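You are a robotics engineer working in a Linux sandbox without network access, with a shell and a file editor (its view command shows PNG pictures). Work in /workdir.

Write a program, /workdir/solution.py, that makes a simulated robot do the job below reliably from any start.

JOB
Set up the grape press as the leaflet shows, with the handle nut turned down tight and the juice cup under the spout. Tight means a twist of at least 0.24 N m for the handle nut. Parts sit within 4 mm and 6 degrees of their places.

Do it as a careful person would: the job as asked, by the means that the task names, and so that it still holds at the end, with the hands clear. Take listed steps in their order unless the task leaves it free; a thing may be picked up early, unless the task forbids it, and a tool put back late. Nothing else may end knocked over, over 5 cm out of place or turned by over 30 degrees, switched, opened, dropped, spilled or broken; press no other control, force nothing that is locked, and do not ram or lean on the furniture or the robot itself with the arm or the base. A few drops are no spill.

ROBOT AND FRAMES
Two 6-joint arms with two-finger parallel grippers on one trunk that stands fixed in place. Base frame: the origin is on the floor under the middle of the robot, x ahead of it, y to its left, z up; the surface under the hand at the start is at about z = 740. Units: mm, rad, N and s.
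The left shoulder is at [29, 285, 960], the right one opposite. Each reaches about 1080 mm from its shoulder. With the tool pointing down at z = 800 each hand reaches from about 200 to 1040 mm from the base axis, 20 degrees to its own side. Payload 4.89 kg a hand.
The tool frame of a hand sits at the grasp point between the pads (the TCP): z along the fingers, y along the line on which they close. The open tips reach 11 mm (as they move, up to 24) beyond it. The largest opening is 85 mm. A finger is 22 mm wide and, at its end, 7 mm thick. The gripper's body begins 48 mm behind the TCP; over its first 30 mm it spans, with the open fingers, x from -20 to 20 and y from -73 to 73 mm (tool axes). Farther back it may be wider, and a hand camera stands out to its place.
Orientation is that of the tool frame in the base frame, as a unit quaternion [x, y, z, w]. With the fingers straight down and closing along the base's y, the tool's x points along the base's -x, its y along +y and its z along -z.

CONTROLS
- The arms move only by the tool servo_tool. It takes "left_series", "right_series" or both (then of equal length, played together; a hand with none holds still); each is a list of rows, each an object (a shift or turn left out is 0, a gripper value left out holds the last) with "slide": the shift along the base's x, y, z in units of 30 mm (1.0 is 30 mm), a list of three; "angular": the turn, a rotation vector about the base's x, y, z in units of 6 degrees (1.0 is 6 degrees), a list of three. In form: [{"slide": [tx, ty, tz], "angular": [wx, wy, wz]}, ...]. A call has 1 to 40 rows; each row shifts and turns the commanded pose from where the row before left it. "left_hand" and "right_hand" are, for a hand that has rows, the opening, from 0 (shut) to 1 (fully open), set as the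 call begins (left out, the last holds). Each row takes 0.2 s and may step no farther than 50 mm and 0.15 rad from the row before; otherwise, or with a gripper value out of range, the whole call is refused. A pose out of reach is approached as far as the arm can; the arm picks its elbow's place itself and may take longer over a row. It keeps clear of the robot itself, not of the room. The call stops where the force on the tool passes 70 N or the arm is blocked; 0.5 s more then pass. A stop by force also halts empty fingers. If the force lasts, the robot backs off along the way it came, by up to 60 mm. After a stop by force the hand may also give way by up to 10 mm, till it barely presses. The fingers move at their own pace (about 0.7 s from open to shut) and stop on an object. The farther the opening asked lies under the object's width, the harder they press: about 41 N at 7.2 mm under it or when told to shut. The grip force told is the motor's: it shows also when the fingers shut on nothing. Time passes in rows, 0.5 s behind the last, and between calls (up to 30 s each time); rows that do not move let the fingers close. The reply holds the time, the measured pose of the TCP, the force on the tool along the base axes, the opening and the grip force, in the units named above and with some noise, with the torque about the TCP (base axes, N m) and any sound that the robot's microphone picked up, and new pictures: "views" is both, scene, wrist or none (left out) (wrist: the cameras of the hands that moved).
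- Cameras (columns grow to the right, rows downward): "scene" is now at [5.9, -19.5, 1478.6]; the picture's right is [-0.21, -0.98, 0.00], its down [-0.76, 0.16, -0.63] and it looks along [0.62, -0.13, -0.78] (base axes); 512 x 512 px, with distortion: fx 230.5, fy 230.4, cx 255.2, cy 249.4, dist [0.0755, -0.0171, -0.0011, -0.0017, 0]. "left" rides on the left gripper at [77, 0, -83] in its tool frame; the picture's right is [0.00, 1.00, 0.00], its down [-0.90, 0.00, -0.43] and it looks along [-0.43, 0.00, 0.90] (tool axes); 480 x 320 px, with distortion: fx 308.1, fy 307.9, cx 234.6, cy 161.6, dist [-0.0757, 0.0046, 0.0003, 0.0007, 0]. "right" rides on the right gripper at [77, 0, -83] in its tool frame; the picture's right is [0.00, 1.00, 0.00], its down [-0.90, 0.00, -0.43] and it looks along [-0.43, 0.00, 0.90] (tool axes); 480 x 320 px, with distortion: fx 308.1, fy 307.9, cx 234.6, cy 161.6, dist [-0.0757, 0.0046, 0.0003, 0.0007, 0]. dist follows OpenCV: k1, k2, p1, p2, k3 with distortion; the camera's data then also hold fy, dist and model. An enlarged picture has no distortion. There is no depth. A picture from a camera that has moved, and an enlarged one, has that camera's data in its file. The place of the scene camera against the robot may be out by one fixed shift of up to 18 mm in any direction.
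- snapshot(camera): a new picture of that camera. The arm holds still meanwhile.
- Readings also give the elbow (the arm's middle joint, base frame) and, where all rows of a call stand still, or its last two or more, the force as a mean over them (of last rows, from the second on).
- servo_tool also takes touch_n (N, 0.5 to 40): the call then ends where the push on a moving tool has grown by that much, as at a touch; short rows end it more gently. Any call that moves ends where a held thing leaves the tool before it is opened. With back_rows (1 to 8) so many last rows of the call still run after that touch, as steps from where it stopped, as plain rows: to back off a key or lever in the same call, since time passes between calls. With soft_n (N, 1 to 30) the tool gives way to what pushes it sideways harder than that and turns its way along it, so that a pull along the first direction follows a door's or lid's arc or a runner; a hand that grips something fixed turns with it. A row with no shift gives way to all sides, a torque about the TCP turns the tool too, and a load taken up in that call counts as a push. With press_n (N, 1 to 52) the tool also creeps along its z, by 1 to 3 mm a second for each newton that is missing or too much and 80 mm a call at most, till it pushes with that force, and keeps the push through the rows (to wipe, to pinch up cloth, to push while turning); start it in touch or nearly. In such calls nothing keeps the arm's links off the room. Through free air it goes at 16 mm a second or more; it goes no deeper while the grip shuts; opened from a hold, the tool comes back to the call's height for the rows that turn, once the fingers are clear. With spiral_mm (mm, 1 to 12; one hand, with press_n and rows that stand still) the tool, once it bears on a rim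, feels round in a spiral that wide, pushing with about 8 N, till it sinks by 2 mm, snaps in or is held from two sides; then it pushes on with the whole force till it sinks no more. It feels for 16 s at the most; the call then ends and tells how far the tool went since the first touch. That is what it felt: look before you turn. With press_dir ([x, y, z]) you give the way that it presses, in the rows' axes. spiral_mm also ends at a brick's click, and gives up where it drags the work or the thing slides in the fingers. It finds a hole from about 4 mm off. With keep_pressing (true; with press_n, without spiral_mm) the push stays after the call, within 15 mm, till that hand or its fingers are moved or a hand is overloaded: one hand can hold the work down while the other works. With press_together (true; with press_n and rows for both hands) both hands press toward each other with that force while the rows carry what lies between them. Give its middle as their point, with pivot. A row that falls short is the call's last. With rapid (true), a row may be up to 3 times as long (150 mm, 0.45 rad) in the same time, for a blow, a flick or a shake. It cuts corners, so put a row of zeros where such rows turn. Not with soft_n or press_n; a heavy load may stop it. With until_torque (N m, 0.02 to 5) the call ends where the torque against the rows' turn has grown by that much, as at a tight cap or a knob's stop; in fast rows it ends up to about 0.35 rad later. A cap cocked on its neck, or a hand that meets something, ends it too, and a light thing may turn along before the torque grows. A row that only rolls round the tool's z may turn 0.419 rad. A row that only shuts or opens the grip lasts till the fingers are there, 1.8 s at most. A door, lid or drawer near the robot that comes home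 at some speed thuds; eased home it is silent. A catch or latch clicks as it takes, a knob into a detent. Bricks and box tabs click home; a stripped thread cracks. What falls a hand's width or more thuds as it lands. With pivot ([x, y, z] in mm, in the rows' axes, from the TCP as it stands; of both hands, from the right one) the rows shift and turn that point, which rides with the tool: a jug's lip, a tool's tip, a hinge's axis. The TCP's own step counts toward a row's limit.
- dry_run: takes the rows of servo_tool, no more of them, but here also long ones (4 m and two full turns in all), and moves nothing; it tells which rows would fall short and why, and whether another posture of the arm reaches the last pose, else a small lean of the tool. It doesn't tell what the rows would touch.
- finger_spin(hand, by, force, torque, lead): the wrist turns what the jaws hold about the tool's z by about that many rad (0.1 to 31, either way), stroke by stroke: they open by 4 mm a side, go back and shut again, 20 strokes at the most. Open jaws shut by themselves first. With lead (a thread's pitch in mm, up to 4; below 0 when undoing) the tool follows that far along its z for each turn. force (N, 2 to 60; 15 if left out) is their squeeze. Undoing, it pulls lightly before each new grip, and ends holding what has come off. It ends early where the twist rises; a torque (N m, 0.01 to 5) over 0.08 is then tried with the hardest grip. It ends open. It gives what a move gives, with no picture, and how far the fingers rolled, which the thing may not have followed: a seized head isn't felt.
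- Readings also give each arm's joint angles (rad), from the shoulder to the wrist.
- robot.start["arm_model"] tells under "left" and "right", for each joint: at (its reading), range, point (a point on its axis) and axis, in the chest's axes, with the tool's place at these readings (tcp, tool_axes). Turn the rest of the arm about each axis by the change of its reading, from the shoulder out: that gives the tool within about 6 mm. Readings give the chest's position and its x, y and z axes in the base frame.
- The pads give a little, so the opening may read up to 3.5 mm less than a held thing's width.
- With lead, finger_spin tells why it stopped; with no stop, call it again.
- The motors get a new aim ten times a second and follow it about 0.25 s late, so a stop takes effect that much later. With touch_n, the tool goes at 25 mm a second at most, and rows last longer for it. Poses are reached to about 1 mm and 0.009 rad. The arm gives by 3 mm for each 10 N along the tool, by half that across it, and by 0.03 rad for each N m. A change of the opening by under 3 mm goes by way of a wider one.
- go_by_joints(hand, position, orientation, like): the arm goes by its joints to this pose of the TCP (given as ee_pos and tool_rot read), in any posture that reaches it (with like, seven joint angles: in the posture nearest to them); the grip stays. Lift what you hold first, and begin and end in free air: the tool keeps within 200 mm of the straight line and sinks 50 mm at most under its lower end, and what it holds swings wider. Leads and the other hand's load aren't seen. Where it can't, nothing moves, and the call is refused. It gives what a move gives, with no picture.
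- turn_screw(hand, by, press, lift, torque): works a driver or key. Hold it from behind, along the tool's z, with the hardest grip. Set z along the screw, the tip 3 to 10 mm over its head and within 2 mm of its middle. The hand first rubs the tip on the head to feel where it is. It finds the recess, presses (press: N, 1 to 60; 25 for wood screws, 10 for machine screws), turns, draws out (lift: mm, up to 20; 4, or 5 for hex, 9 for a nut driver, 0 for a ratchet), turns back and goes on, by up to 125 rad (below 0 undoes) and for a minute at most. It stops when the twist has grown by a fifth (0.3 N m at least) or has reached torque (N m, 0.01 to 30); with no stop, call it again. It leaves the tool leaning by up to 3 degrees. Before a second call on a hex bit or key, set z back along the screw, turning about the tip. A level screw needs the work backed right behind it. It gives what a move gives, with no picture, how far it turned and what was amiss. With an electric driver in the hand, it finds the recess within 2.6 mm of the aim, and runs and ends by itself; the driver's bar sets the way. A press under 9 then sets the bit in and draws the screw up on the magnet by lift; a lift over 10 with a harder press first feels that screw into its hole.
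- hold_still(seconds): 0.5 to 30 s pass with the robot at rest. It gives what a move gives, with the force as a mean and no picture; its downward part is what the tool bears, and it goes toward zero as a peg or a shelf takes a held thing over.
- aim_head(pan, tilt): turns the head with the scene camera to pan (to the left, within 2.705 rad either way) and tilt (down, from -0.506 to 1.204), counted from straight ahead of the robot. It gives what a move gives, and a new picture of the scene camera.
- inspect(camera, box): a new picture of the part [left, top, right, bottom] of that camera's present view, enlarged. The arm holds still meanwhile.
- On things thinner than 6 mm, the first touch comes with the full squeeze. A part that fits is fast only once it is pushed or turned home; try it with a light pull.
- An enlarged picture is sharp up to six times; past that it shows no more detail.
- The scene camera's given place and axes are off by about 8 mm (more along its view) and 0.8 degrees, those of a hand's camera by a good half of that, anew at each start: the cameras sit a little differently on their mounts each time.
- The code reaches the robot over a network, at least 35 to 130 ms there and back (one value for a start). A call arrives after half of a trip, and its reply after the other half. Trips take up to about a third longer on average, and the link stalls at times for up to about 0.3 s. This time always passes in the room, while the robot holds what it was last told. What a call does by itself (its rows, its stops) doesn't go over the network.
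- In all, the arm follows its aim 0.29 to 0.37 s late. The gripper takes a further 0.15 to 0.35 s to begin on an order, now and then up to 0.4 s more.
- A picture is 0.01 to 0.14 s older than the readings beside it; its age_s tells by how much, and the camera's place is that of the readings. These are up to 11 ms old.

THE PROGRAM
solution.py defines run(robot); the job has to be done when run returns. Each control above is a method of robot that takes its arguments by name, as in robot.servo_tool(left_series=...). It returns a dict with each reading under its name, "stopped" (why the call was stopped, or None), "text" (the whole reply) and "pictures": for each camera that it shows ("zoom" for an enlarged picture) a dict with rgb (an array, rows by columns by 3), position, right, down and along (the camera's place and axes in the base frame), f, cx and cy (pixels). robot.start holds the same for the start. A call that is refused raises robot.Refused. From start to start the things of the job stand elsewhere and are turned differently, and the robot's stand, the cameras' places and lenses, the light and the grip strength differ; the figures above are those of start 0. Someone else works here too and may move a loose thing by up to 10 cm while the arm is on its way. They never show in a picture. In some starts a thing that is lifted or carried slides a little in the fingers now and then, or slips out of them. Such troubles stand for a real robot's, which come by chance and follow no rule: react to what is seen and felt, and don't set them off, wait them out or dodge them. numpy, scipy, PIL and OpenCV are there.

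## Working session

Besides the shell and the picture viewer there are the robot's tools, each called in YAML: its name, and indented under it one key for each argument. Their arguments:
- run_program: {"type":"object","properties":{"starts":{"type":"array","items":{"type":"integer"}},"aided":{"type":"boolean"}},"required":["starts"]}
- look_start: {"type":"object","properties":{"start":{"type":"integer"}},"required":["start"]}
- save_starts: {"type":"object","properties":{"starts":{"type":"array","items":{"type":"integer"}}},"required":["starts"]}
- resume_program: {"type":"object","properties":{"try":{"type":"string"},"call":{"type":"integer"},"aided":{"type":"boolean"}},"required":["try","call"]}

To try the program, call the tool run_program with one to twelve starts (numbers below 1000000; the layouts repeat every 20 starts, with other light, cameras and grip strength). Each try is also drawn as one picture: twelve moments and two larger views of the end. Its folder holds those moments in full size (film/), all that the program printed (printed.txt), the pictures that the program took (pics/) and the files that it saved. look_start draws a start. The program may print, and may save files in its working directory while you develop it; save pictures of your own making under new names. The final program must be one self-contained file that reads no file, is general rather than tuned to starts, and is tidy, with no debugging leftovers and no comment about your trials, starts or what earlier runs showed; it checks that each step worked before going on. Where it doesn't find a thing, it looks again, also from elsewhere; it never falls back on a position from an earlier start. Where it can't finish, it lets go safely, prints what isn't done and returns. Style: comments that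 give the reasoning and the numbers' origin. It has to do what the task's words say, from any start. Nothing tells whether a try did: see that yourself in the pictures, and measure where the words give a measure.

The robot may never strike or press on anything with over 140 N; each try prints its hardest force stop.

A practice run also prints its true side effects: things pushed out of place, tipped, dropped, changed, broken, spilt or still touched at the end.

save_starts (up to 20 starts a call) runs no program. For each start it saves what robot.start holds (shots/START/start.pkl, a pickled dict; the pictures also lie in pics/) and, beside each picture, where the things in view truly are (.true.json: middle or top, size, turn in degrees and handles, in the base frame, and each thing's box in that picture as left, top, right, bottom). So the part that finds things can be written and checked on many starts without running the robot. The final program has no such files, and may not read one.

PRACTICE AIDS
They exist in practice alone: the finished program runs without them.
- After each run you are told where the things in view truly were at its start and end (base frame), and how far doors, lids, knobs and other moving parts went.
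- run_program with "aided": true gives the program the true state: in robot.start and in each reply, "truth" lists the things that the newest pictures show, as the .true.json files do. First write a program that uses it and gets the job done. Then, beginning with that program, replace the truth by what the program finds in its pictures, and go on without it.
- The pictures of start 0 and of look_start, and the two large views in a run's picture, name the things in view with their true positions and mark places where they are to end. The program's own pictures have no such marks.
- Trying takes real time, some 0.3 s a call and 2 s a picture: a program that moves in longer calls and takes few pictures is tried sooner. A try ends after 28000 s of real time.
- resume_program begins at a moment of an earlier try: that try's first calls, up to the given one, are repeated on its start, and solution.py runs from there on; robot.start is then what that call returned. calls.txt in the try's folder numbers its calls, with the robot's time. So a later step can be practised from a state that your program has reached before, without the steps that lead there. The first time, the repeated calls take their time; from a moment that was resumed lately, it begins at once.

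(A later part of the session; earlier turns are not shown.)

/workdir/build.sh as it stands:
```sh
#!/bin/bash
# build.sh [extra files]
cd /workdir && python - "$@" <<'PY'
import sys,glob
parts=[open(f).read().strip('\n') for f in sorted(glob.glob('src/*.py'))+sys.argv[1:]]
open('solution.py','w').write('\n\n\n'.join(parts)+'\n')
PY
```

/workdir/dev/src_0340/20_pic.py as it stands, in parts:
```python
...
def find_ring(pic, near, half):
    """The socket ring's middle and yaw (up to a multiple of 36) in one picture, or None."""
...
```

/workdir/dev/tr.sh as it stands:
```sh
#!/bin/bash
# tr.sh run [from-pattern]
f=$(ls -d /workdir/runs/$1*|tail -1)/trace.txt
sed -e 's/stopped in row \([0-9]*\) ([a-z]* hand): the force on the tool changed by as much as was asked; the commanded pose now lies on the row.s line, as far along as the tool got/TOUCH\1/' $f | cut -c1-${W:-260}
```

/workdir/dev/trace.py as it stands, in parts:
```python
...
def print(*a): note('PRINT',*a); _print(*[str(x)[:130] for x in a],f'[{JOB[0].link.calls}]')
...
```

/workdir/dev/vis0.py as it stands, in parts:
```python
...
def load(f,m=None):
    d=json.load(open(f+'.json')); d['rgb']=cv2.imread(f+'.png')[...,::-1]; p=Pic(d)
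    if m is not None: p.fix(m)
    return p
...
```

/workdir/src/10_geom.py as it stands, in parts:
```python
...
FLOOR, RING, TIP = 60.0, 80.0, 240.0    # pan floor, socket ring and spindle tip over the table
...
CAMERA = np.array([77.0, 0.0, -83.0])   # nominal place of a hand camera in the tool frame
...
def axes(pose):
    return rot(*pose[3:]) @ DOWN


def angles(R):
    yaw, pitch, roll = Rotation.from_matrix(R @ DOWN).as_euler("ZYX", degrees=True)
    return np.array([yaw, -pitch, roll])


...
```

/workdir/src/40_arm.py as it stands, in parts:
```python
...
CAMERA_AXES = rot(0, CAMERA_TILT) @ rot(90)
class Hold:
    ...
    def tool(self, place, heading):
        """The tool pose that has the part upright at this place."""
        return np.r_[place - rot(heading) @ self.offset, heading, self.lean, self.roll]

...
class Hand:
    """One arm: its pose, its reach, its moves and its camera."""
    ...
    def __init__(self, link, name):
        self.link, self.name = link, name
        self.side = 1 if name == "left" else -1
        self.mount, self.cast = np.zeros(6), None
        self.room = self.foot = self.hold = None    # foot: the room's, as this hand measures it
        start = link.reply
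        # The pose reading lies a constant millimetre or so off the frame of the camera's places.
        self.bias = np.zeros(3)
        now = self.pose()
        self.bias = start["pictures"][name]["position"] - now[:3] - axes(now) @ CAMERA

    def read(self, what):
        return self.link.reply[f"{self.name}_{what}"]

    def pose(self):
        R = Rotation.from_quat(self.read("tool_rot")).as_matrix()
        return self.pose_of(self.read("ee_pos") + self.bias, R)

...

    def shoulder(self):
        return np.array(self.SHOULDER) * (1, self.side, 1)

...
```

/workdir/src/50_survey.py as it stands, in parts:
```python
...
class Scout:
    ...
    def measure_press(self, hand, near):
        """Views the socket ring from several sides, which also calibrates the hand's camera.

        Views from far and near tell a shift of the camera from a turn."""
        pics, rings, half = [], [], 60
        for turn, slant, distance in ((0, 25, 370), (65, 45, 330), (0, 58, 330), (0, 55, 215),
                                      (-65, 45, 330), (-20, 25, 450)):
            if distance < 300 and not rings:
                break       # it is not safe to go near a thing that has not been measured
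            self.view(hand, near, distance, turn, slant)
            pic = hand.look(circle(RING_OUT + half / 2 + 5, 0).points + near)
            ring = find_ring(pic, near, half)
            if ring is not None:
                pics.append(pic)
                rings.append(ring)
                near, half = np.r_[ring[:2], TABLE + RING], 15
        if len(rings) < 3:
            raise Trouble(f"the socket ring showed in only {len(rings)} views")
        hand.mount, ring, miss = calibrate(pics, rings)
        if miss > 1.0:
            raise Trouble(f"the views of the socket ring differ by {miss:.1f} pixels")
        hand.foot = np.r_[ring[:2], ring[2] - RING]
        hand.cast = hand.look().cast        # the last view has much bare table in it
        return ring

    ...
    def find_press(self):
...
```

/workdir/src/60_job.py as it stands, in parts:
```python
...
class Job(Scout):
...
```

View /workdir/runs/033_start102/film.png

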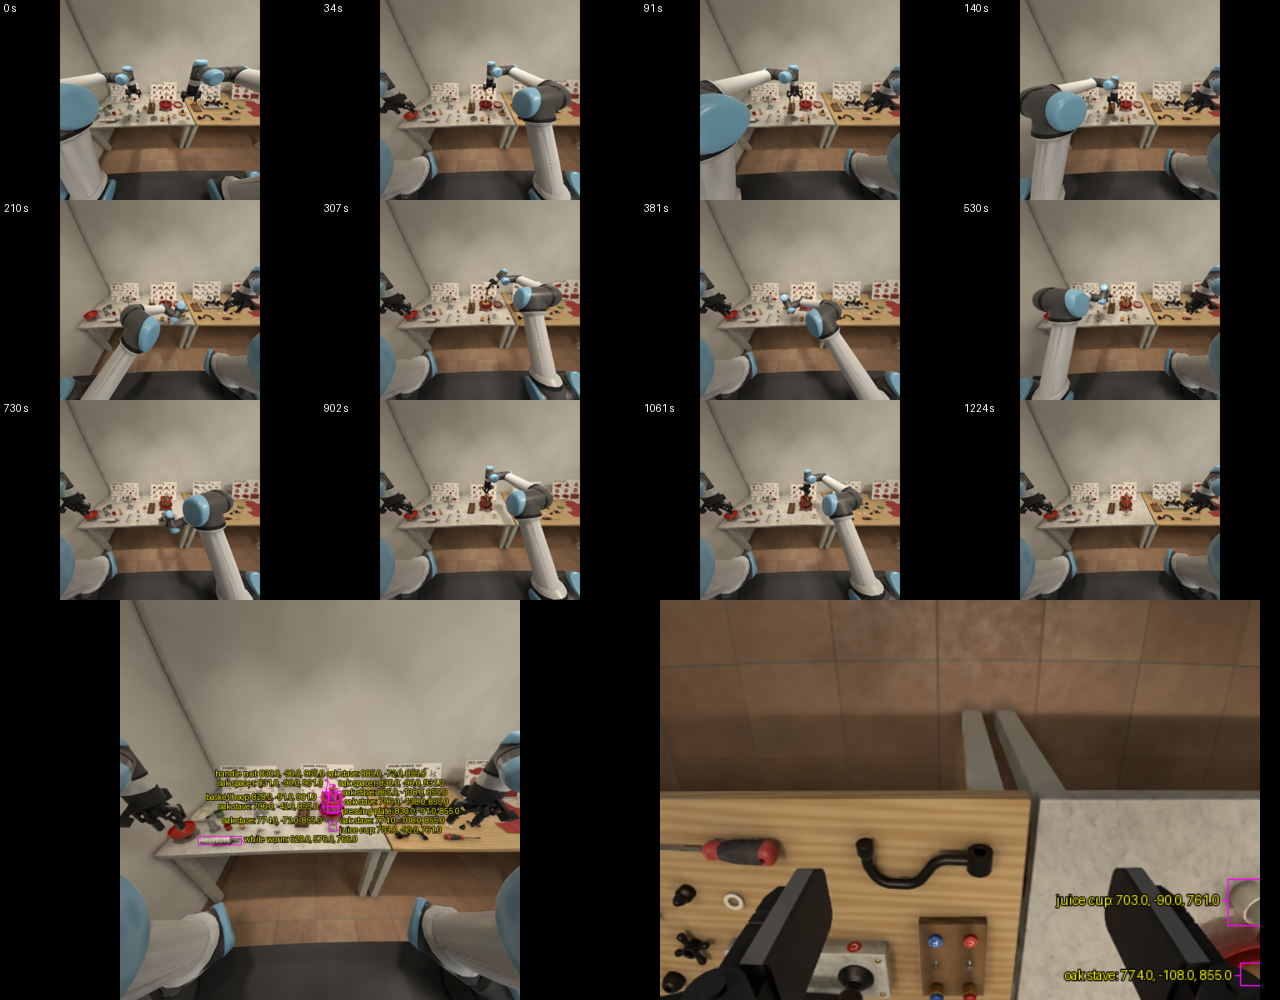

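run_program:
  starts: [200,201,203,204,206,208,209,210]

```text
start 200: the program ran to its end; ended at 1099 s after 478 calls; force stops 0; side effects: none; picture: runs/034_start200/film.png
truly, at the start (base frame, mm): strainer disc middle [539.0, 150.0, 752.0], turned 64.0 degrees; pressing plate middle [605.0, -351.0, 771.0], turned 125.0 degrees; oak spacer middle [515.0, 2.0, 755.0], turned -73.0 degrees; oak spacer middle [544.0, -83.0, 755.0], turned 8.0 degrees; thrust washer middle [571.0, -145.0, 744.0], turned 97.0 degrees; oak stave middle [670.0, 207.0, 801.0], turned 174.0 degrees; oak stave middle [710.0, 203.0, 801.0], turned 174.0 degrees; oak stave middle [750.0, 198.0, 801.0], turned 174.0 degrees; oak stave middle [790.0, 194.0, 801.0], turned 174.0 degrees; oak stave middle [830.0, 190.0, 801.0], turned 174.0 degrees; oak stave middle [665.0, 155.0, 801.0], turned 174.0 degrees; oak stave middle [705.0, 151.0, 801.0], turned 174.0 degrees; oak stave middle [744.0, 147.0, 801.0], turned 174.0 degrees; oak stave middle [784.0, 143.0, 801.0], turned 174.0 degrees; oak stave middle [824.0, 138.0, 801.0], turned 174.0 degrees; basket hoop middle [758.0, -279.0, 751.0], turned 90.0 degrees
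truly, at the end (base frame, mm): strainer disc middle [730.0, -90.0, 812.0], turned 53.0 degrees; pressing plate middle [730.0, -89.0, 855.0], turned 136.0 degrees; oak spacer middle [731.0, -90.0, 931.0], turned -82.0 degrees; oak spacer middle [729.0, -90.0, 901.0], turned 7.0 degrees; thrust washer middle [729.0, -90.0, 950.0], turned 117.0 degrees; oak stave middle [765.0, -138.0, 855.0], turned -144.0 degrees; oak stave middle [695.0, -42.0, 855.0], turned -144.0 degrees; oak stave middle [674.0, -108.0, 855.0], turned 108.0 degrees; oak stave middle [730.0, -31.0, 855.0], turned -180.0 degrees; oak stave middle [695.0, -138.0, 855.0], turned 144.0 degrees; oak stave middle [786.0, -108.0, 855.0], turned -108.0 degrees; oak stave middle [674.0, -72.0, 855.0], turned -108.0 degrees; oak stave middle [786.0, -72.0, 855.0], turned 108.0 degrees; oak stave middle [730.0, -149.0, 855.0], turned -180.0 degrees; oak stave middle [765.0, -42.0, 855.0], turned 144.0 degrees; basket hoop middle [729.0, -90.0, 901.0], turned 106.0 degrees
oak spacer: the fingers have closed on less than they held [282]
The handle nut holds 0.56 N m. [458]
The press is set up. [477]

start 201: the program ran to its end; ended at 996 s after 438 calls; force stops 0; side effects: none; picture: runs/034_start201/film.png
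truly, at the start (base frame, mm): strainer disc middle [604.0, 145.0, 752.0], turned -153.0 degrees; pressing plate middle [658.0, -289.0, 771.0], turned -162.0 degrees; oak spacer middle [597.0, 33.0, 755.0], turned 86.0 degrees; oak spacer middle [591.0, -61.0, 755.0], turned -63.0 degrees; thrust washer middle [536.0, -143.0, 744.0], turned -21.0 degrees; oak stave middle [708.0, 114.0, 801.0], turned -170.0 degrees; oak stave middle [748.0, 121.0, 801.0], turned -170.0 degrees; oak stave middle [787.0, 128.0, 801.0], turned -170.0 degrees; oak stave middle [826.0, 135.0, 801.0], turned -170.0 degrees; oak stave middle [866.0, 141.0, 801.0], turned -170.0 degrees; oak stave middle [717.0, 63.0, 801.0], turned -170.0 degrees; oak stave middle [756.0, 70.0, 801.0], turned -170.0 degrees; oak stave middle [796.0, 77.0, 801.0], turned -170.0 degrees; oak stave middle [835.0, 83.0, 801.0], turned -170.0 degrees; oak stave middle [875.0, 90.0, 801.0], turned -170.0 degrees; basket hoop middle [812.0, -323.0, 751.0], turned 88.0 degrees
truly, at the end (base frame, mm): strainer disc middle [780.0, -90.0, 812.0], turned -173.0 degrees; pressing plate middle [780.0, -89.0, 855.0], turned -152.0 degrees; oak spacer middle [780.0, -90.0, 931.0], turned 75.0 degrees; oak spacer middle [780.0, -89.0, 901.0], turned -63.0 degrees; oak stave middle [815.0, -137.0, 855.0], turned -144.0 degrees; oak stave middle [836.0, -71.0, 855.0], turned 108.0 degrees; oak stave middle [780.0, -148.0, 855.0], turned 180.0 degrees; oak stave middle [724.0, -108.0, 855.0], turned 108.0 degrees; oak stave middle [814.0, -42.0, 855.0], turned 144.0 degrees; oak stave middle [836.0, -108.0, 855.0], turned -108.0 degrees; oak stave middle [724.0, -71.0, 855.0], turned 72.0 degrees; oak stave middle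 [745.0, -42.0, 855.0], turned -144.0 degrees; oak stave middle [780.0, -31.0, 855.0], turned -180.0 degrees; oak stave middle [745.0, -137.0, 855.0], turned 144.0 degrees; basket hoop middle [779.0, -91.0, 901.0], turned 103.0 degrees; juice cup middle [654.0, -90.0, 761.0], turned -161.0 degrees
The handle nut holds 0.64 N m. [415]
The press is set up. [437]

start 203: the program ran to its end; ended at 1196 s after 509 calls; force stops 0; side effects: none; picture: runs/034_start203/film.png
truly, at the start (base frame, mm): strainer disc middle [469.0, 17.0, 752.0], turned -142.0 degrees; pressing plate middle [540.0, -433.0, 771.0], turned -92.0 degrees; oak spacer middle [707.0, 98.0, 755.0], turned 153.0 degrees; oak spacer middle [454.0, -136.0, 755.0], turned 25.0 degrees; thrust washer middle [454.0, -228.0, 744.0], turned 125.0 degrees; oak stave middle [613.0, 1.0, 801.0], turned -174.0 degrees; oak stave middle [653.0, 6.0, 801.0], turned -174.0 degrees; oak stave middle [692.0, 10.0, 801.0], turned -174.0 degrees; oak stave middle [732.0, 14.0, 801.0], turned -174.0 degrees; oak stave middle [772.0, 19.0, 801.0], turned -174.0 degrees; oak stave middle [618.0, -50.0, 801.0], turned -174.0 degrees; oak stave middle [658.0, -46.0, 801.0], turned -174.0 degrees; oak stave middle [698.0, -42.0, 801.0], turned -174.0 degrees; oak stave middle [738.0, -37.0, 801.0], turned -174.0 degrees; oak stave middle [778.0, -33.0, 801.0], turned -174.0 degrees; basket hoop middle [706.0, -421.0, 751.0], turned 87.0 degrees
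truly, at the end (base frame, mm): strainer disc middle [680.0, -189.0, 812.0], turned -162.0 degrees; pressing plate middle [680.0, -190.0, 855.0], turned -62.0 degrees; oak spacer middle [679.0, -190.0, 931.0], turned 146.0 degrees; oak spacer middle [680.0, -190.0, 901.0], turned 20.0 degrees; thrust washer middle [680.0, -189.0, 950.0], turned 119.0 degrees; oak stave middle [736.0, -172.0, 855.0], turned 108.0 degrees; oak stave middle [624.0, -172.0, 855.0], turned -108.0 degrees; oak stave middle [714.0, -142.0, 855.0], turned 144.0 degrees; oak stave middle [645.0, -142.0, 855.0], turned -144.0 degrees; oak stave middle [680.0, -131.0, 855.0], turned 180.0 degrees; oak stave middle [624.0, -208.0, 855.0], turned 108.0 degrees; oak stave middle [736.0, -208.0, 855.0], turned -108.0 degrees; oak stave middle [645.0, -238.0, 855.0], turned 144.0 degrees; oak stave middle [715.0, -238.0, 855.0], turned -143.0 degrees; oak stave middle [680.0, -249.0, 855.0], turned 180.0 degrees; basket hoop middle [679.0, -190.0, 901.0], turned 105.0 degrees
pressing plate: it sits askew in the fingers [87]
pressing plate: it lay at [ 480. -415.  750.], tipped by 13 degrees [111]
The handle nut holds 0.73 N m. [487]
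The press is set up. [508]

start 204: the program ran to its end; ended at 1052 s after 468 calls; force stops 0; side effects: none; picture: runs/034_start204/film.png
truly, at the start (base frame, mm): strainer disc middle [474.0, 211.0, 752.0], turned -153.0 degrees; pressing plate middle [555.0, -265.0, 771.0], turned 90.0 degrees; oak spacer middle [473.0, 97.0, 755.0], turned 84.0 degrees; oak spacer middle [441.0, 19.0, 755.0], turned 91.0 degrees; thrust washer middle [502.0, -117.0, 744.0], turned -164.0 degrees; oak stave middle [603.0, 267.0, 801.0], turned 167.0 degrees; oak stave middle [642.0, 258.0, 801.0], turned 167.0 degrees; oak stave middle [681.0, 249.0, 801.0], turned 167.0 degrees; oak stave middle [720.0, 240.0, 801.0], turned 167.0 degrees; oak stave middle [759.0, 231.0, 801.0], turned 167.0 degrees; oak stave middle [591.0, 216.0, 801.0], turned 167.0 degrees; oak stave middle [630.0, 207.0, 801.0], turned 167.0 degrees; oak stave middle [669.0, 198.0, 801.0], turned 167.0 degrees; oak stave middle [708.0, 189.0, 801.0], turned 167.0 degrees; oak stave middle [747.0, 181.0, 801.0], turned 167.0 degrees; basket hoop middle [715.0, -259.0, 751.0], turned -159.0 degrees
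truly, at the end (base frame, mm): pressing plate middle [680.0, -40.0, 855.0], turned 105.0 degrees; oak spacer middle [679.0, -40.0, 931.0], turned 64.0 degrees; oak spacer middle [680.0, -40.0, 901.0], turned 70.0 degrees; oak stave middle [715.0, -87.0, 855.0], turned -144.0 degrees; oak stave middle [645.0, 7.0, 855.0], turned -144.0 degrees; oak stave middle [624.0, -58.0, 855.0], turned -72.0 degrees; oak stave middle [645.0, -87.0, 855.0], turned 144.0 degrees; oak stave middle [736.0, -58.0, 855.0], turned -108.0 degrees; oak stave middle [624.0, -22.0, 855.0], turned -108.0 degrees; oak stave middle [736.0, -22.0, 855.0], turned -72.0 degrees; oak stave middle [680.0, -99.0, 855.0], turned 180.0 degrees; oak stave middle [714.0, 8.0, 855.0], turned 144.0 degrees; basket hoop middle [679.0, -41.0, 901.0], turned -146.0 degrees; juice cup middle [555.0, -40.0, 761.0], turned 49.0 degrees; handle nut middle [680.0, -40.0, 965.0], turned 164.0 degrees; beech pusher middle [575.0, 550.0, 796.0], turned 90.0 degrees
basket hoop: the fingers have closed on less than they held [254]
The handle nut holds 0.60 N m. [449]
The press is set up. [467]

start 206: the program ran to its end; ended at 1370 s after 563 calls; force stops 0; side effects: none; picture: runs/034_start206/film.png
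truly, at the start (base frame, mm): strainer disc middle [503.0, 263.0, 752.0], turned 91.0 degrees; pressing plate middle [607.0, -216.0, 771.0], turned 106.0 degrees; oak spacer middle [509.0, 126.0, 755.0], turned -17.0 degrees; oak spacer middle [551.0, 41.0, 755.0], turned 90.0 degrees; thrust washer middle [520.0, -33.0, 744.0], turned -55.0 degrees; oak stave middle [624.0, 282.0, 801.0], turned -173.0 degrees; oak stave middle [663.0, 287.0, 801.0], turned -173.0 degrees; oak stave middle [703.0, 292.0, 801.0], turned -173.0 degrees; oak stave middle [743.0, 296.0, 801.0], turned -173.0 degrees; oak stave middle [782.0, 301.0, 801.0], turned -173.0 degrees; oak stave middle [630.0, 231.0, 801.0], turned -173.0 degrees; oak stave middle [669.0, 235.0, 801.0], turned -173.0 degrees; oak stave middle [709.0, 240.0, 801.0], turned -173.0 degrees; oak stave middle [749.0, 245.0, 801.0], turned -173.0 degrees; oak stave middle [789.0, 249.0, 801.0], turned -173.0 degrees; basket hoop middle [759.0, -190.0, 751.0], turned 96.0 degrees
truly, at the end (base frame, mm): pressing plate middle [731.0, 10.0, 855.0], turned 124.0 degrees; oak spacer middle [729.0, 10.0, 901.0], turned 0.0 degrees; oak spacer middle [729.0, 10.0, 931.0], turned 100.0 degrees; thrust washer middle [729.0, 10.0, 950.0], turned -45.0 degrees; oak stave middle [786.0, -8.0, 855.0], turned -108.0 degrees; oak stave middle [674.0, 28.0, 855.0], turned -108.0 degrees; oak stave middle [696.0, 58.0, 855.0], turned -144.0 degrees; oak stave middle [730.0, -49.0, 855.0], turned -180.0 degrees; oak stave middle [730.0, 69.0, 855.0], turned -180.0 degrees; oak stave middle [764.0, -38.0, 855.0], turned -144.0 degrees; oak stave middle [786.0, 28.0, 855.0], turned 108.0 degrees; oak stave middle [674.0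, -8.0, 855.0], turned 108.0 degrees; oak stave middle [765.0, 57.0, 855.0], turned 144.0 degrees; oak stave middle [695.0, -38.0, 855.0], turned 144.0 degrees; basket hoop middle [729.0, 10.0, 901.0], turned 75.0 degrees; juice cup middle [604.0, 9.0, 761.0], turned 134.0 degrees
oak stave: the fingers have closed on less than they held [159]
oak stave: the fingers have closed on less than they held [178]
oak stave: the fingers shut to 0 mm, not to 25.6 mm [196]
oak stave: it lay at [784. 144. 745.], tipped by 90 degrees [222]
oak spacer: the fingers have closed on less than they held [351]
The handle nut holds 0.73 N m. [540]
The press is set up. [562]

start 208: the program ran to its end; ended at 1179 s after 514 calls; force stops 0; side effects: none; picture: runs/034_start208/film.png
truly, at the start (base frame, mm): strainer disc middle [653.0, 214.0, 752.0], turned 174.0 degrees; pressing plate middle [708.0, -287.0, 771.0], turned 78.0 degrees; oak spacer middle [656.0, 108.0, 755.0], turned -178.0 degrees; oak spacer middle [611.0, 36.0, 755.0], turned -69.0 degrees; thrust washer middle [668.0, -84.0, 744.0], turned 111.0 degrees; oak stave middle [762.0, 167.0, 801.0], turned -168.0 degrees; oak stave middle [802.0, 176.0, 801.0], turned -168.0 degrees; oak stave middle [841.0, 184.0, 801.0], turned -168.0 degrees; oak stave middle [880.0, 192.0, 801.0], turned -168.0 degrees; oak stave middle [919.0, 200.0, 801.0], turned -168.0 degrees; oak stave middle [773.0, 116.0, 801.0], turned -168.0 degrees; oak stave middle [812.0, 125.0, 801.0], turned -168.0 degrees; oak stave middle [851.0, 133.0, 801.0], turned -168.0 degrees; oak stave middle [930.0, 149.0, 801.0], turned -168.0 degrees; basket hoop middle [879.0, -256.0, 751.0], turned 99.0 degrees;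 juice cup middle [724.0, -166.0, 761.0], turned 125.0 degrees
truly, at the end (base frame, mm): pressing plate middle [830.0, -40.0, 855.0], turned 98.0 degrees; oak spacer middle [830.0, -40.0, 931.0], turned 171.0 degrees; oak spacer middle [830.0, -41.0, 901.0], turned -79.0 degrees; oak stave middle [864.0, -88.0, 855.0], turned -144.0 degrees; oak stave middle [774.0, -22.0, 855.0], turned -108.0 degrees; oak stave middle [830.0, -99.0, 855.0], turned 180.0 degrees; oak stave middle [774.0, -58.0, 855.0], turned 108.0 degrees; oak stave middle [865.0, 7.0, 855.0], turned 144.0 degrees; oak stave middle [886.0, -58.0, 855.0], turned -108.0 degrees; oak stave middle [886.0, -22.0, 855.0], turned 108.0 degrees; oak stave middle [795.0, 8.0, 855.0], turned -144.0 degrees; oak stave middle [830.0, 19.0, 855.0], turned 180.0 degrees; oak stave middle [796.0, -88.0, 855.0], turned 144.0 degrees; basket hoop middle [830.0, -41.0, 901.0], turned 115.0 degrees; juice cup middle [704.0, -40.0, 761.0], turned 115.0 degrees; handle nut middle [830.0, -40.0, 965.0], turned 162.0 degrees
pressing plate: it is not where it was seen [66]
The handle nut holds 0.56 N m. [492]
The press is set up. [513]

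start 209: the program ran to its end; ended at 1114 s after 547 calls; force stops 0; side effects: none; picture: runs/034_start209/film.png
truly, at the start (base frame, mm): strainer disc middle [530.0, 169.0, 752.0], turned 102.0 degrees; pressing plate middle [579.0, -322.0, 771.0], turned 91.0 degrees; oak spacer middle [544.0, -74.0, 755.0], turned -178.0 degrees; oak spacer middle [533.0, -2.0, 755.0], turned -14.0 degrees; thrust washer middle [492.0, -149.0, 744.0], turned 87.0 degrees; oak stave middle [647.0, 111.0, 801.0], turned -167.0 degrees; oak stave middle [686.0, 119.0, 801.0], turned -167.0 degrees; oak stave middle [725.0, 128.0, 801.0], turned -167.0 degrees; oak stave middle [764.0, 137.0, 801.0], turned -167.0 degrees; oak stave middle [803.0, 145.0, 801.0], turned -167.0 degrees; oak stave middle [658.0, 60.0, 801.0], turned -167.0 degrees; oak stave middle [697.0, 68.0, 801.0], turned -167.0 degrees; oak stave middle [736.0, 77.0, 801.0], turned -167.0 degrees; oak stave middle [775.0, 86.0, 801.0], turned -167.0 degrees; oak stave middle [814.0, 95.0, 801.0], turned -167.0 degrees; basket hoop middle [746.0, -298.0, 751.0], turned -106.0 degrees
truly, at the end (base frame, mm): strainer disc middle [730.0, -90.0, 812.0], turned 81.0 degrees; pressing plate middle [731.0, -90.0, 855.0], turned 111.0 degrees; oak spacer middle [730.0, -89.0, 931.0], turned -177.0 degrees; oak spacer middle [730.0, -90.0, 901.0], turned -61.0 degrees; thrust washer middle [509.0, -141.0, 744.0], turned 89.0 degrees; oak stave middle [786.0, -108.0, 855.0], turned -108.0 degrees; oak stave middle [674.0, -71.0, 855.0], turned -108.0 degrees; oak stave middle [786.0, -72.0, 855.0], turned 108.0 degrees; oak stave middle [730.0, -149.0, 855.0], turned -180.0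 degrees; oak stave middle [765.0, -43.0, 855.0], turned 144.0 degrees; oak stave middle [764.0, -137.0, 855.0], turned -144.0 degrees; oak stave middle [695.0, -42.0, 855.0], turned -144.0 degrees; oak stave middle [674.0, -108.0, 855.0], turned 108.0 degrees; oak stave middle [730.0, -31.0, 855.0], turned 180.0 degrees; oak stave middle [696.0, -137.0, 855.0], turned 144.0 degrees; basket hoop middle [729.0, -91.0, 901.0], turned -78.0 degrees
basket hoop: the fingers have closed on less than they held [308]
thrust washer: the fingers shut to 0 mm, not to 36 mm [383]
thrust washer: the fingers shut to 0 mm, not to 36 mm [399]
thrust washer: the fingers shut to 0 mm, not to 36 mm [414]
thrust washer: the fingers shut to 0 mm, not to 36 mm [430]
thrust washer: the fingers shut to 0 mm, not to 36 mm [448]
thrust washer: the fingers shut to 0 mm, not to 36 mm [468]
thrust washer: the fingers shut to 0 mm, not to 36 mm [488]
thrust washer: the fingers shut to 0 mm, not to 36 mm [508]
thrust washer: the fingers shut to 0 mm, not to 36 mm [528]
thrust washer: the fingers shut to 0 mm, not to 36 mm [545]
Stopped: 10 tries with the thrust washer failed. Not done: washer, handle nut, cup. [546]

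start 210: the program ran to its end; ended at 1111 s after 492 calls; force stops 0; side effects: none; picture: runs/034_start210/film.png
truly, at the start (base frame, mm): strainer disc middle [598.0, 153.0, 752.0], turned -101.0 degrees; pressing plate middle [648.0, -319.0, 771.0], turned 175.0 degrees; oak spacer middle [865.0, 245.0, 755.0], turned 120.0 degrees; oak spacer middle [614.0, -58.0, 755.0], turned 90.0 degrees; thrust washer middle [538.0, -355.0, 744.0], turned 117.0 degrees; oak stave middle [695.0, 151.0, 801.0], turned -180.0 degrees; oak stave middle [735.0, 151.0, 801.0], turned -180.0 degrees; oak stave middle [775.0, 151.0, 801.0], turned -180.0 degrees; oak stave middle [815.0, 151.0, 801.0], turned -180.0 degrees; oak stave middle [855.0, 151.0, 801.0], turned -180.0 degrees; oak stave middle [695.0, 99.0, 801.0], turned -180.0 degrees; oak stave middle [735.0, 99.0, 801.0], turned -180.0 degrees; oak stave middle [775.0, 99.0, 801.0], turned -180.0 degrees; oak stave middle [815.0, 99.0, 801.0], turned -180.0 degrees; oak stave middle [855.0, 99.0, 801.0], turned -180.0 degrees; basket hoop middle [804.0, -371.0, 751.0], turned 175.0 degrees
truly, at the end (base frame, mm): strainer disc middle [779.0, -90.0, 812.0], turned -121.0 degrees; pressing plate middle [780.0, -89.0, 855.0], turned -175.0 degrees; oak spacer middle [779.0, -89.0, 931.0], turned 90.0 degrees; oak spacer middle [780.0, -90.0, 901.0], turned 90.0 degrees; oak stave middle [815.0, -137.0, 855.0], turned -144.0 degrees; oak stave middle [836.0, -71.0, 855.0], turned 108.0 degrees; oak stave middle [780.0, -149.0, 855.0], turned 180.0 degrees; oak stave middle [724.0, -108.0, 855.0], turned -72.0 degrees; oak stave middle [814.0, -42.0, 855.0], turned 144.0 degrees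; oak stave middle [836.0, -108.0, 855.0], turned -108.0 degrees; oak stave middle [724.0, -71.0, 855.0], turned 72.0 degrees; oak stave middle [745.0, -42.0, 855.0], turned -144.0 degrees; oak stave middle [745.0, -137.0, 855.0], turned 144.0 degrees; basket hoop middle [780.0, -91.0, 901.0], turned -157.0 degrees; juice cup middle [656.0, -88.0, 761.0], turned 6.0 degrees; handle nut middle [780.0, -90.0, 965.0], turned -17.0 degrees
The handle nut holds 0.58 N m. [468]
The press is set up. [491]
```

```bash
cd /workdir; W=200 dev/tr.sh 034_start209 | grep " cal \|cpu\|lowered" | grep -v stave; W=200 dev/tr.sh 034_start209 | grep -v "lyin+" | awk '/lowered oak spacer/{n++} n>=2' | head -24; sed -n 374,386p runs/034_start209/calls.txt; cat dev/show.py; grep -h " cal " runs/03[34]*/trace.txt | awk '{print $4,$(NF-1),$(NF)}' | tr '\n' ';'
```

```text
[16 t25] cal left [-0.4  0.5 -3.3 -0.1 -0.1 -0.1] [729.7 -90.1 821.    0. ]
[30 t48] cal right [ -0.3  -2.4 -17.7  -0.1  -0.1  -0. ] [730.3 -90.4 821.2   0. ]
[61 t142] lowered strainer disc -0.05 calls 7 [ 3.3 -0.3  3.9] 32.70
[78 t182] lowered pressing plate 0.04 calls 6 [0.3 0.5 6.3] 33.30
[334 t694] lowered basket hoop -1.45 calls 8 [ 0.7 -0.1  5. ] 32.90
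[351 t729] lowered oak spacer 0.16 calls 5 [ 2.1 -0.7  6.2] 32.10
[370 t764] lowered oak spacer -0.13 calls 8 [ 1.6 -3.1  7.9] 32.30
[547 t1114] cpu 110.65 foot [730.  -90.2 741.1] spout 180.02
[370 t764] lowered oak spacer -0.13 calls 8 [ 1.6 -3.1  7.9] 32.30
[374 t773] grasp thrust washer shift [-0.03 -0.01  0.  ] yaw 0 q 0.63 truth None
[383 t788] PRINT thrust washer: the fingers shut to 0 mm, not to 36 mm
[386 t794] find 1.50 thrust washer 0.91@493,-151 0.31@651,-441
[392 t804] lying thrust washer q 0.78 mid [ 494.5 -151.1  743.7] tilt 1.21 truth None None
[394 t809] grasp thrust washer shift [-0.03  0.11  0.  ] yaw 0 q 0.61 truth None
[399 t821] PRINT thrust washer: the fingers shut to 0 mm, not to 36 mm
[402 t826] find 1.50 thrust washer 0.91@494,-150 0.30@650,-441
[408 t836] lying thrust washer q 0.78 mid [ 495.7 -150.4  743.9] tilt 1.26 truth None None
[410 t843] grasp thrust washer shift [-0.05  0.11  0.  ] yaw 0 q 0.64 truth None
[414 t853] PRINT thrust washer: the fingers shut to 0 mm, not to 36 mm
[417 t858] find 1.50 thrust washer 0.91@495,-150 0.30@650,-442
[423 t868] lying thrust washer q 0.76 mid [ 496.6 -150.3  744.2] tilt 1.20 truth None None
[425 t874] grasp thrust washer shift [-0.03  0.05  0.  ] yaw 0 q 0.62 truth None
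[430 t886] PRINT thrust washer: the fingers shut to 0 mm, not to 36 mm
[433 t891] find 1.50 thrust washer 0.90@498,-142 0.30@651,-441
[439 t901] lying thrust washer q 0.74 mid [ 499.9 -142.8  743.5] tilt 0.99 truth None None
[441 t908] grasp thrust washer shift [-0.    0.09  0.  ] yaw 0 q 0.60 truth None
[448 t922] PRINT thrust washer: the fingers shut to 0 mm, not to 36 mm
[451 t927] find 1.50 thrust washer 0.89@499,-141 0.30@650,-442
[457 t938] lying thrust washer q 0.78 mid [ 500.9 -142.1  743.3] tilt 0.97 truth None None
[459 t943] grasp thrust washer shift [-0.03 -0.03  0.  ] yaw 0 q 0.62 truth None
[468 t960] PRINT thrust washer: the fingers shut to 0 mm, not to 36 mm
[471 t965] find 1.50 thrust washer 0.90@501,-144 0.32@651,-441
374 772.8 s inspect
375 774.4 s servo_tool
376 777.7 s servo_tool
377 778.8 s servo_tool
378 779.9 s servo_tool
379 781.0 s servo_tool
380 782.1 s servo_tool
381 783.2 s servo_tool
382 785.5 s servo_tool
383 788.2 s servo_tool
384 790.3 s servo_tool
385 793.5 s servo_tool
386 793.6 s snapshot
exec(open('/workdir/dev/lib.py').read())
import re
# show.py run pattern [max] [cols] [scale]
ims=[]; KINDS={k.name:k for k in [*GRIPS,RACK]}
sc=float(sys.argv[5]) if len(sys.argv)>5 else 1
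for d in sorted(glob.glob(f'/workdir/runs/{sys.argv[1]}')):
  for t,k in pickle.load(open(d+'/log.pkl','rb')):
    if 'pic' in k and re.search(sys.argv[2],t):
        p=Picture(k['pic'])
        im=cv2.resize(np.ascontiguousarray(p.rgb[...,::-1]).astype(np.uint8),None,fx=sc,fy=sc,interpolation=cv2.INTER_AREA if sc<1 else cv2.INTER_CUBIC)
        if 'kind' in k and k['kind'] in KINDS:
            o=KINDS[k['kind']].outline(k['R'].T@(p.p-k['place'])).placed(k['place'],k['R']).points
            if k.get('balls') is not None: o=o[unhidden(p,o,k['balls'])]
            for u,v in (p.project(o)+0.5)*sc-0.5:
                if -5<u<2000 and -5<v<2000: cv2.circle(im,(int(round(u)),int(round(v))),1 if sc>=0.8 else 0,(0,255,0),-1)
        if im.shape[0]!=im.shape[1]: im=im[::-1,::-1].copy()
        cv2.putText(im,d.split('start')[1]+t[:34]+(f" q{k['q']:.2f}" if 'q' in k else ''),(2,12),0,0.42,(255,0,255)); ims.append(im)
grid(ims[:int(sys.argv[3]) if len(sys.argv)>3 else 9],int(sys.argv[4]) if len(sys.argv)>4 else 3)
print(len(ims))
left 820.3 -0.1];right 821. -0.1];left 820.7 0.1];right 820.7 0.1];left -0. ];right -0. ];left 0. ];right -0. ];left 820.2 0.1];right 0. ];left 820. 0.1];right -0. ];left -0. ];right 0. ];left -0. ];right 0. ];left 820.5 -0.1];right -0. ];left -0. ];right -0. ];left 0. ];right 0. ];left -0. ];right 821.8 -0.2];
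```

```bash
cd /workdir && cat > tmp/probe.py <<'EOF'
def run(robot):
    np.set_printoptions(precision=1,suppress=True,linewidth=200)
    def show(n,r): print(n,r['right_ee_pos'],np.round(angles(Rotation.from_quat(r['right_tool_rot']).as_matrix()),1),r['right_ft_force'],r['right_width'],r['right_grasp_force'],r['stopped'] and r['stopped'][:30])
    Z={"slide":[0,0,0]}
    r=robot.servo_tool(right_series=[Z]*3); show('at',r)
    p=robot.snapshot(camera='right')['pictures']['right']; R=Rotation.from_quat(r['right_tool_rot']).as_matrix()
    print('bias',p['position']-np.array(r['right_ee_pos'])-R@CAMERA)
    for w in (44,38,34,30,0):
        r=robot.servo_tool(right_series=[Z]*4,right_hand=w/85); show(w,r)
        robot.inspect(camera='right',box=[120,100,360,260])
    r=robot.servo_tool(right_series=[Z]*4,right_hand=46/85); show('open',r)
    for i in range(7):
        r=robot.servo_tool(right_series=[{"slide":[0,0,-1/30]},Z,Z,Z]); show('down',r)
        if abs(r['right_ft_force'][2])>5: break
EOF
./build.sh tmp/probe.py
```

```text
(no output)
```

resume_program:
  try: "034_start209"
  call: 381

```text
start 209: the program ran to its end; ended at 801 s after 16 calls; force stops 0; side effects: gp washer is still touched; picture: runs/035_start209/film.png
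truly, at the start (base frame, mm): strainer disc middle [530.0, 169.0, 752.0], turned 102.0 degrees; pressing plate middle [579.0, -322.0, 771.0], turned 91.0 degrees; oak spacer middle [544.0, -74.0, 755.0], turned -178.0 degrees; oak spacer middle [533.0, -2.0, 755.0], turned -14.0 degrees; thrust washer middle [492.0, -149.0, 744.0], turned 87.0 degrees; oak stave middle [647.0, 111.0, 801.0], turned -167.0 degrees; oak stave middle [686.0, 119.0, 801.0], turned -167.0 degrees; oak stave middle [725.0, 128.0, 801.0], turned -167.0 degrees; oak stave middle [764.0, 137.0, 801.0], turned -167.0 degrees; oak stave middle [803.0, 145.0, 801.0], turned -167.0 degrees; oak stave middle [658.0, 60.0, 801.0], turned -167.0 degrees; oak stave middle [697.0, 68.0, 801.0], turned -167.0 degrees; oak stave middle [736.0, 77.0, 801.0], turned -167.0 degrees; oak stave middle [775.0, 86.0, 801.0], turned -167.0 degrees; oak stave middle [814.0, 95.0, 801.0], turned -167.0 degrees; basket hoop middle [746.0, -298.0, 751.0], turned -106.0 degrees
truly, at the end (base frame, mm): strainer disc middle [730.0, -90.0, 812.0], turned 81.0 degrees; pressing plate middle [731.0, -90.0, 855.0], turned 111.0 degrees; oak spacer middle [730.0, -89.0, 931.0], turned -177.0 degrees; oak spacer middle [730.0, -90.0, 901.0], turned -61.0 degrees; thrust washer middle [492.0, -163.0, 744.0], turned 88.0 degrees; oak stave middle [786.0, -108.0, 855.0], turned -108.0 degrees; oak stave middle [674.0, -71.0, 855.0], turned -108.0 degrees; oak stave middle [786.0, -72.0, 855.0], turned 108.0 degrees; oak stave middle [730.0, -149.0, 855.0], turned -180.0 degrees; oak stave middle [765.0, -43.0, 855.0], turned 144.0 degrees; oak stave middle [764.0, -137.0, 855.0], turned -144.0 degrees; oak stave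 middle [695.0, -42.0, 855.0], turned -144.0 degrees; oak stave middle [674.0, -108.0, 855.0], turned 108.0 degrees; oak stave middle [696.0, -137.0, 855.0], turned 144.0 degrees; basket hoop middle [729.0, -91.0, 901.0], turned -78.0 degrees; juice cup middle [556.0, -231.0, 761.0], turned 88.0 degrees
at [487.8, -149.5, 770.4] [ 0.1  6.  -0. ] [-0.7, 0.8, -0.1] 62.8 0.1 None
bias [ 4.  -0.5 -4.6]
44 [487.8, -149.5, 770.5] [ 0.1  6.  -0. ] [-0.7, 0.5, 0.3] 44.7 0.0 None
38 [487.8, -149.5, 770.4] [ 0.1  6.  -0. ] [-0.5, 0.4, 0.2] 37.6 0.2 None
34 [487.8, -149.4, 770.5] [ 0.1  6.  -0. ] [0.2, -0.2, 1.0] 33.5 0.0 None
30 [488.2, -149.2, 771.6] [0.1 6.  0.1] [-0.3, 0.7, 2.5] 30.1 0.3 None
0 [487.7, -149.9, 772.8] [ 0.1  6.  -0.4] [0.5, -1.2, 4.3] 0.0 23.2 None
open [487.6, -150.0, 772.8] [ 0.1  6.  -0.2] [-0.2, -0.1, 0.5] 46.3 0.0 None
down [488.3, -150.0, 770.4] [ 0.1  6.  -0.2] [-0.6, 0.2, 1.1] 46.3 0.6 None
down [488.1, -150.0, 770.3] [ 0.1  6.  -0.4] [-0.8, -0.1, 4.2] 46.3 0.4 None
down [488.2, -149.6, 770.0] [ 0.1  6.  -0.5] [-0.6, -1.8, 5.4] 46.6 2.1 None
```

```bash
cd /workdir && cat > tmp/t2.py <<'EOF'
exec(open('dev/lib.py').read())
for s in range(20):
    st=pickle.load(open(f'shots/{s}/start.pkl','rb')); o=[]
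    for n in ('left','right'):
        R=Rotation.from_quat(st[n+'_tool_rot']).as_matrix(); p=st['pictures'][n]
        o.append(np.r_[np.array(p['position'])-st[n+'_ee_pos']-R@CAMERA, np.array(st['arm_model'][n]['tcp'])+st['chest position']-st[n+'_ee_pos']].round(1))
    print(s,*o)
EOF
python tmp/t2.py; cat > tmp/probe.py <<'EOF'
def run(robot):
    np.set_printoptions(precision=1,suppress=True,linewidth=200)
    Z={"slide":[0,0,0]}
    def show(n):
        r=robot.servo_tool(**{n+'_series':[Z]*2})
        p=robot.snapshot(camera=n)['pictures'][n]; R=Rotation.from_quat(r[n+'_tool_rot']).as_matrix()
        b=p['position']-np.array(r[n+'_ee_pos'])-R@CAMERA
        print(n,angles(R),'base',b,'tool',R.T@b,'axes',Rotation.from_matrix((R@CAMERA_AXES).T@np.array([p['right'],p['down'],p['along']]).T).as_rotvec(degrees=True))
    robot.servo_tool(right_series=[{"slide":[0,0,1]}]*9)
    for n in ('right','left'):
        show(n)
        for a in ([0,0,1],[0,0,-2/1.5],[0,0.5,0]):
            robot.servo_tool(**{n+'_series':[{"angular":a}]*15}); show(n)
EOF
./build.sh tmp/probe.py
```

```text
0 [ 0.  -0.4  0.  -0.5 -0.1  0. ] [ 1.2  0.2  0.7  0.2 -0.2  0. ]
1 [-0.6  0.2  0.   0.1 -0.5 -0.3] [-1.  -0.2  1.  -0.1 -0.2  0. ]
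2 [-0.3 -0.1  0.1  0.  -0.2 -0.1] [ 0.6 -0.7  0.7 -0.1 -0.4 -0.1]
3 [ 0.5 -0.6  0.2  0.   0.   0.3] [ 0.6  0.5  0.7 -0.2  0.   0.2]
4 [ 0.4 -0.3 -0.1  0.2 -0.  -0.1] [ 0.5  0.5  0.6  0.1 -0.1 -0.1]
5 [-0.3  0.   0.2  0.   0.   0. ] [-0.3 -0.5  0.6 -0.3  0.3  0. ]
6 [ 1.3  0.  -1.4  0.1  0.   0. ] [ 0.1  0.9  0.6 -0.1 -0.1 -0.1]
7 [-0.5 -0.4  0.2 -0.1 -0.2  0.2] [ 0.6 -0.9  0.7  0.1 -0.1 -0.1]
8 [ 0.5  0.2  0.1  0.  -0.1  0. ] [-0.2  0.9  0.7  0.2 -0.1 -0.2]
9 [ 0.2 -0.5  0.2 -0.2  0.   0.1] [ 0.6 -0.2  0.6 -0.3 -0.   0.1]
10 [ 0.6  0.1  0.1  0.  -0.2  0.1] [-0.2  0.8  0.8 -0.1 -0.4  0. ]
11 [-0.4  0.1  0.2 -0.2  0.   0. ] [-0.1 -0.7  0.7 -0.1 -0.1  0. ]
12 [-0.3 -0.7  0.3  0.2 -0.3  0. ] [ 0.4 -0.8  0.6 -0.3 -0.3 -0.1]
13 [-0.2 -0.5  0.2  0.  -0.1  0.1] [ 0.8 -0.3  0.8  0.   0.   0. ]
14 [ 0.5 -0.2  0.2  0.2  0.   0. ] [0.6 0.7 0.5 0.2 0.  0. ]
15 [ 0.3  0.3  0.2  0.  -0.1  0. ] [-0.5  0.3  0.7  0.  -0.2 -0.1]
16 [-0.3  0.3 -0.2  0.3 -0.1 -0.1] [-0.3 -0.6  0.8  0.  -0.2  0. ]
17 [-0.3 -0.2  0.1  0.  -0.3  0. ] [ 0.3 -0.8  0.3  0.1 -0.2 -0.1]
18 [ 0.   0.3  0.1  0.   0.  -0.1] [-0.5 -0.4  0.6  0.1 -0.1  0. ]
19 [ 0.6  0.  -0.1  0.3 -0.1 -0.3] [ 0.6  0.6  0.5  0.2 -0.1 -0.3]
```

resume_program:
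  try: "034_start209"
  call: 381

```text
start 209: the program ran to its end; ended at 818 s after 23 calls; force stops 0; side effects: none; picture: runs/036_start209/film.png
truly, at the start (base frame, mm): strainer disc middle [530.0, 169.0, 752.0], turned 102.0 degrees; pressing plate middle [579.0, -322.0, 771.0], turned 91.0 degrees; oak spacer middle [544.0, -74.0, 755.0], turned -178.0 degrees; oak spacer middle [533.0, -2.0, 755.0], turned -14.0 degrees; thrust washer middle [492.0, -149.0, 744.0], turned 87.0 degrees; oak stave middle [647.0, 111.0, 801.0], turned -167.0 degrees; oak stave middle [686.0, 119.0, 801.0], turned -167.0 degrees; oak stave middle [725.0, 128.0, 801.0], turned -167.0 degrees; oak stave middle [764.0, 137.0, 801.0], turned -167.0 degrees; oak stave middle [803.0, 145.0, 801.0], turned -167.0 degrees; oak stave middle [658.0, 60.0, 801.0], turned -167.0 degrees; oak stave middle [697.0, 68.0, 801.0], turned -167.0 degrees; oak stave middle [736.0, 77.0, 801.0], turned -167.0 degrees; oak stave middle [775.0, 86.0, 801.0], turned -167.0 degrees; oak stave middle [814.0, 95.0, 801.0], turned -167.0 degrees; basket hoop middle [746.0, -298.0, 751.0], turned -106.0 degrees
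truly, at the end (base frame, mm): pressing plate middle [731.0, -90.0, 855.0], turned 111.0 degrees; oak spacer middle [730.0, -89.0, 931.0], turned -177.0 degrees; oak spacer middle [730.0, -90.0, 901.0], turned -61.0 degrees; thrust washer middle [492.0, -149.0, 744.0], turned 87.0 degrees; oak stave middle [674.0, -71.0, 855.0], turned -108.0 degrees; oak stave middle [786.0, -72.0, 855.0], turned 108.0 degrees; oak stave middle [765.0, -43.0, 855.0], turned 144.0 degrees; oak stave middle [695.0, -42.0, 855.0], turned -144.0 degrees; oak stave middle [674.0, -108.0, 855.0], turned 108.0 degrees; oak stave middle [696.0, -137.0, 855.0], turned 144.0 degrees; basket hoop middle [729.0, -91.0, 901.0], turned -78.0 degrees; juice cup middle [556.0, -231.0, 761.0], turned 88.0 degrees; handle nut middle [482.0, -256.0, 751.0], turned -104.0 degrees; press pan middle [723.0, -90.0, 859.0], turned -90.0 degrees; white worm middle [520.0, 576.0, 766.0], turned 90.0 degrees; beech pusher middle [625.0, 500.0, 796.0], turned 90.0 degrees
right [ 0.1  6.  -0. ] base [ 3.5 -0.5 -4.7] tool [-3.  -0.5  5. ] axes [ 0.1 -0.   0. ]
right [89.9  6.2 -0.3] base [ 0.3  2.7 -4.7] tool [-2.1 -0.2  4.9] axes [0.1 0.1 0.1]
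right [-29.9   5.9   0. ] base [ 3.  -2.1 -4.7] tool [-3.2 -0.4  5.1] axes [-0.1 -0.1 -0.1]
right [-36.2 -32.2 -25.1] base [-1.4 -2.3 -5.2] tool [-2.9 -0.6  5. ] axes [ 0.  -0.1 -0.1]
left [ 0.   0.2 -0.1] base [-0.2  0.   0.1] tool [ 0.2  0.  -0.1] axes [ 0.1 -0.1  0. ]
left [90.2  0.2 -0. ] base [-0.5 -0.1  0. ] tool [ 0.1  0.5 -0. ] axes [ 0.  -0.   0.1]
left [-29.8   0.3  -0.2] base [ 0.1 -0.1 -0.1] tool [-0.1 -0.   0.1] axes [ 0.1 -0.1  0. ]
left [-39.5 -37.5 -26.8] base [ 0.1  0.  -0. ] tool [-0.1  0.1 -0. ] axes [ 0.1 -0.1  0. ]
```

```bash
cd /workdir && python - <<'EOF'
def sub(f,a,b):
    s=open(f).read(); assert s.count(a)==1,(f,a,s.count(a)); open(f,'w').write(s.replace(a,b))
A='src/40_arm.py'; S='src/50_survey.py'
sub(A,'''        start = link.reply
        # The pose reading lies a constant millimetre or so off the frame of the camera's places.
        self.bias = np.zeros(3)
        now = self.pose()
        self.bias = start["pictures"][name]["position"] - now[:3] - axes(now) @ CAMERA
''','''        self.bias = np.zeros(3)                     # what the position reading lacks
''')
sub(A,'''    def shoulder(self):''','''    def align(self, views):
        """Takes out the millimetre by which the position reading is off, given (pose, picture)s.

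        The camera's given place is that much off the reading in any pose, and by its own place
        on the hand, which differs from robot to robot and turns with the tool."""
        terms = np.vstack([np.c_[np.eye(3), axes(pose)] for pose, _ in views])
        offsets = np.concatenate([pic.given_p - pose[:3] for pose, pic in views])
        self.bias += np.linalg.lstsq(terms, offsets, rcond=None)[0][:3]

    def shoulder(self):''')
sub(S,'''        pics, rings, half = [], [], 60
''','''        views, pics, rings, half = [], [], [], 60
''')
sub(S,'''            ring = find_ring(pic, near, half)
''','''            views.append((hand.pose(), pic))
            ring = find_ring(pic, near, half)
''')
sub(S,'''        hand.foot = np.r_[ring[:2], ring[2] - RING]
''','''        hand.align(views)
        hand.foot = np.r_[ring[:2], ring[2] - RING]
''')
EOF
cat > tmp/probe.py <<'EOF'
_al=Hand.align
def align(self,views):
    _al(self,views); st=self.link.start; n=self.name
    R=Rotation.from_quat(st[n+'_tool_rot']).as_matrix()
    old=st['pictures'][n]['position']-np.array(st[n+'_ee_pos'])-R@CAMERA
    A=np.vstack([np.c_[np.eye(3), axes(pose)] for pose, _ in views]); o=np.concatenate([pic.given_p-pose[:3] for pose,pic in views])
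    x=np.linalg.lstsq(A,o,rcond=None)[0]
    print(n,'old',old,'new',self.bias,'cam',x[3:]-CAMERA,'res',np.abs(A@x-o).max().round(2),'sd',np.sqrt(np.diag(np.linalg.inv(A.T@A)))[:3])
Hand.align=align
def run(robot):
    np.set_printoptions(precision=1,suppress=True,linewidth=200)
    job=Job(robot); job.find_press(); print([h.foot for h in job.hands],[h.mount[2].round(1) for h in job.hands])
EOF
./build.sh tmp/probe.py
```

```text
(no output)
```

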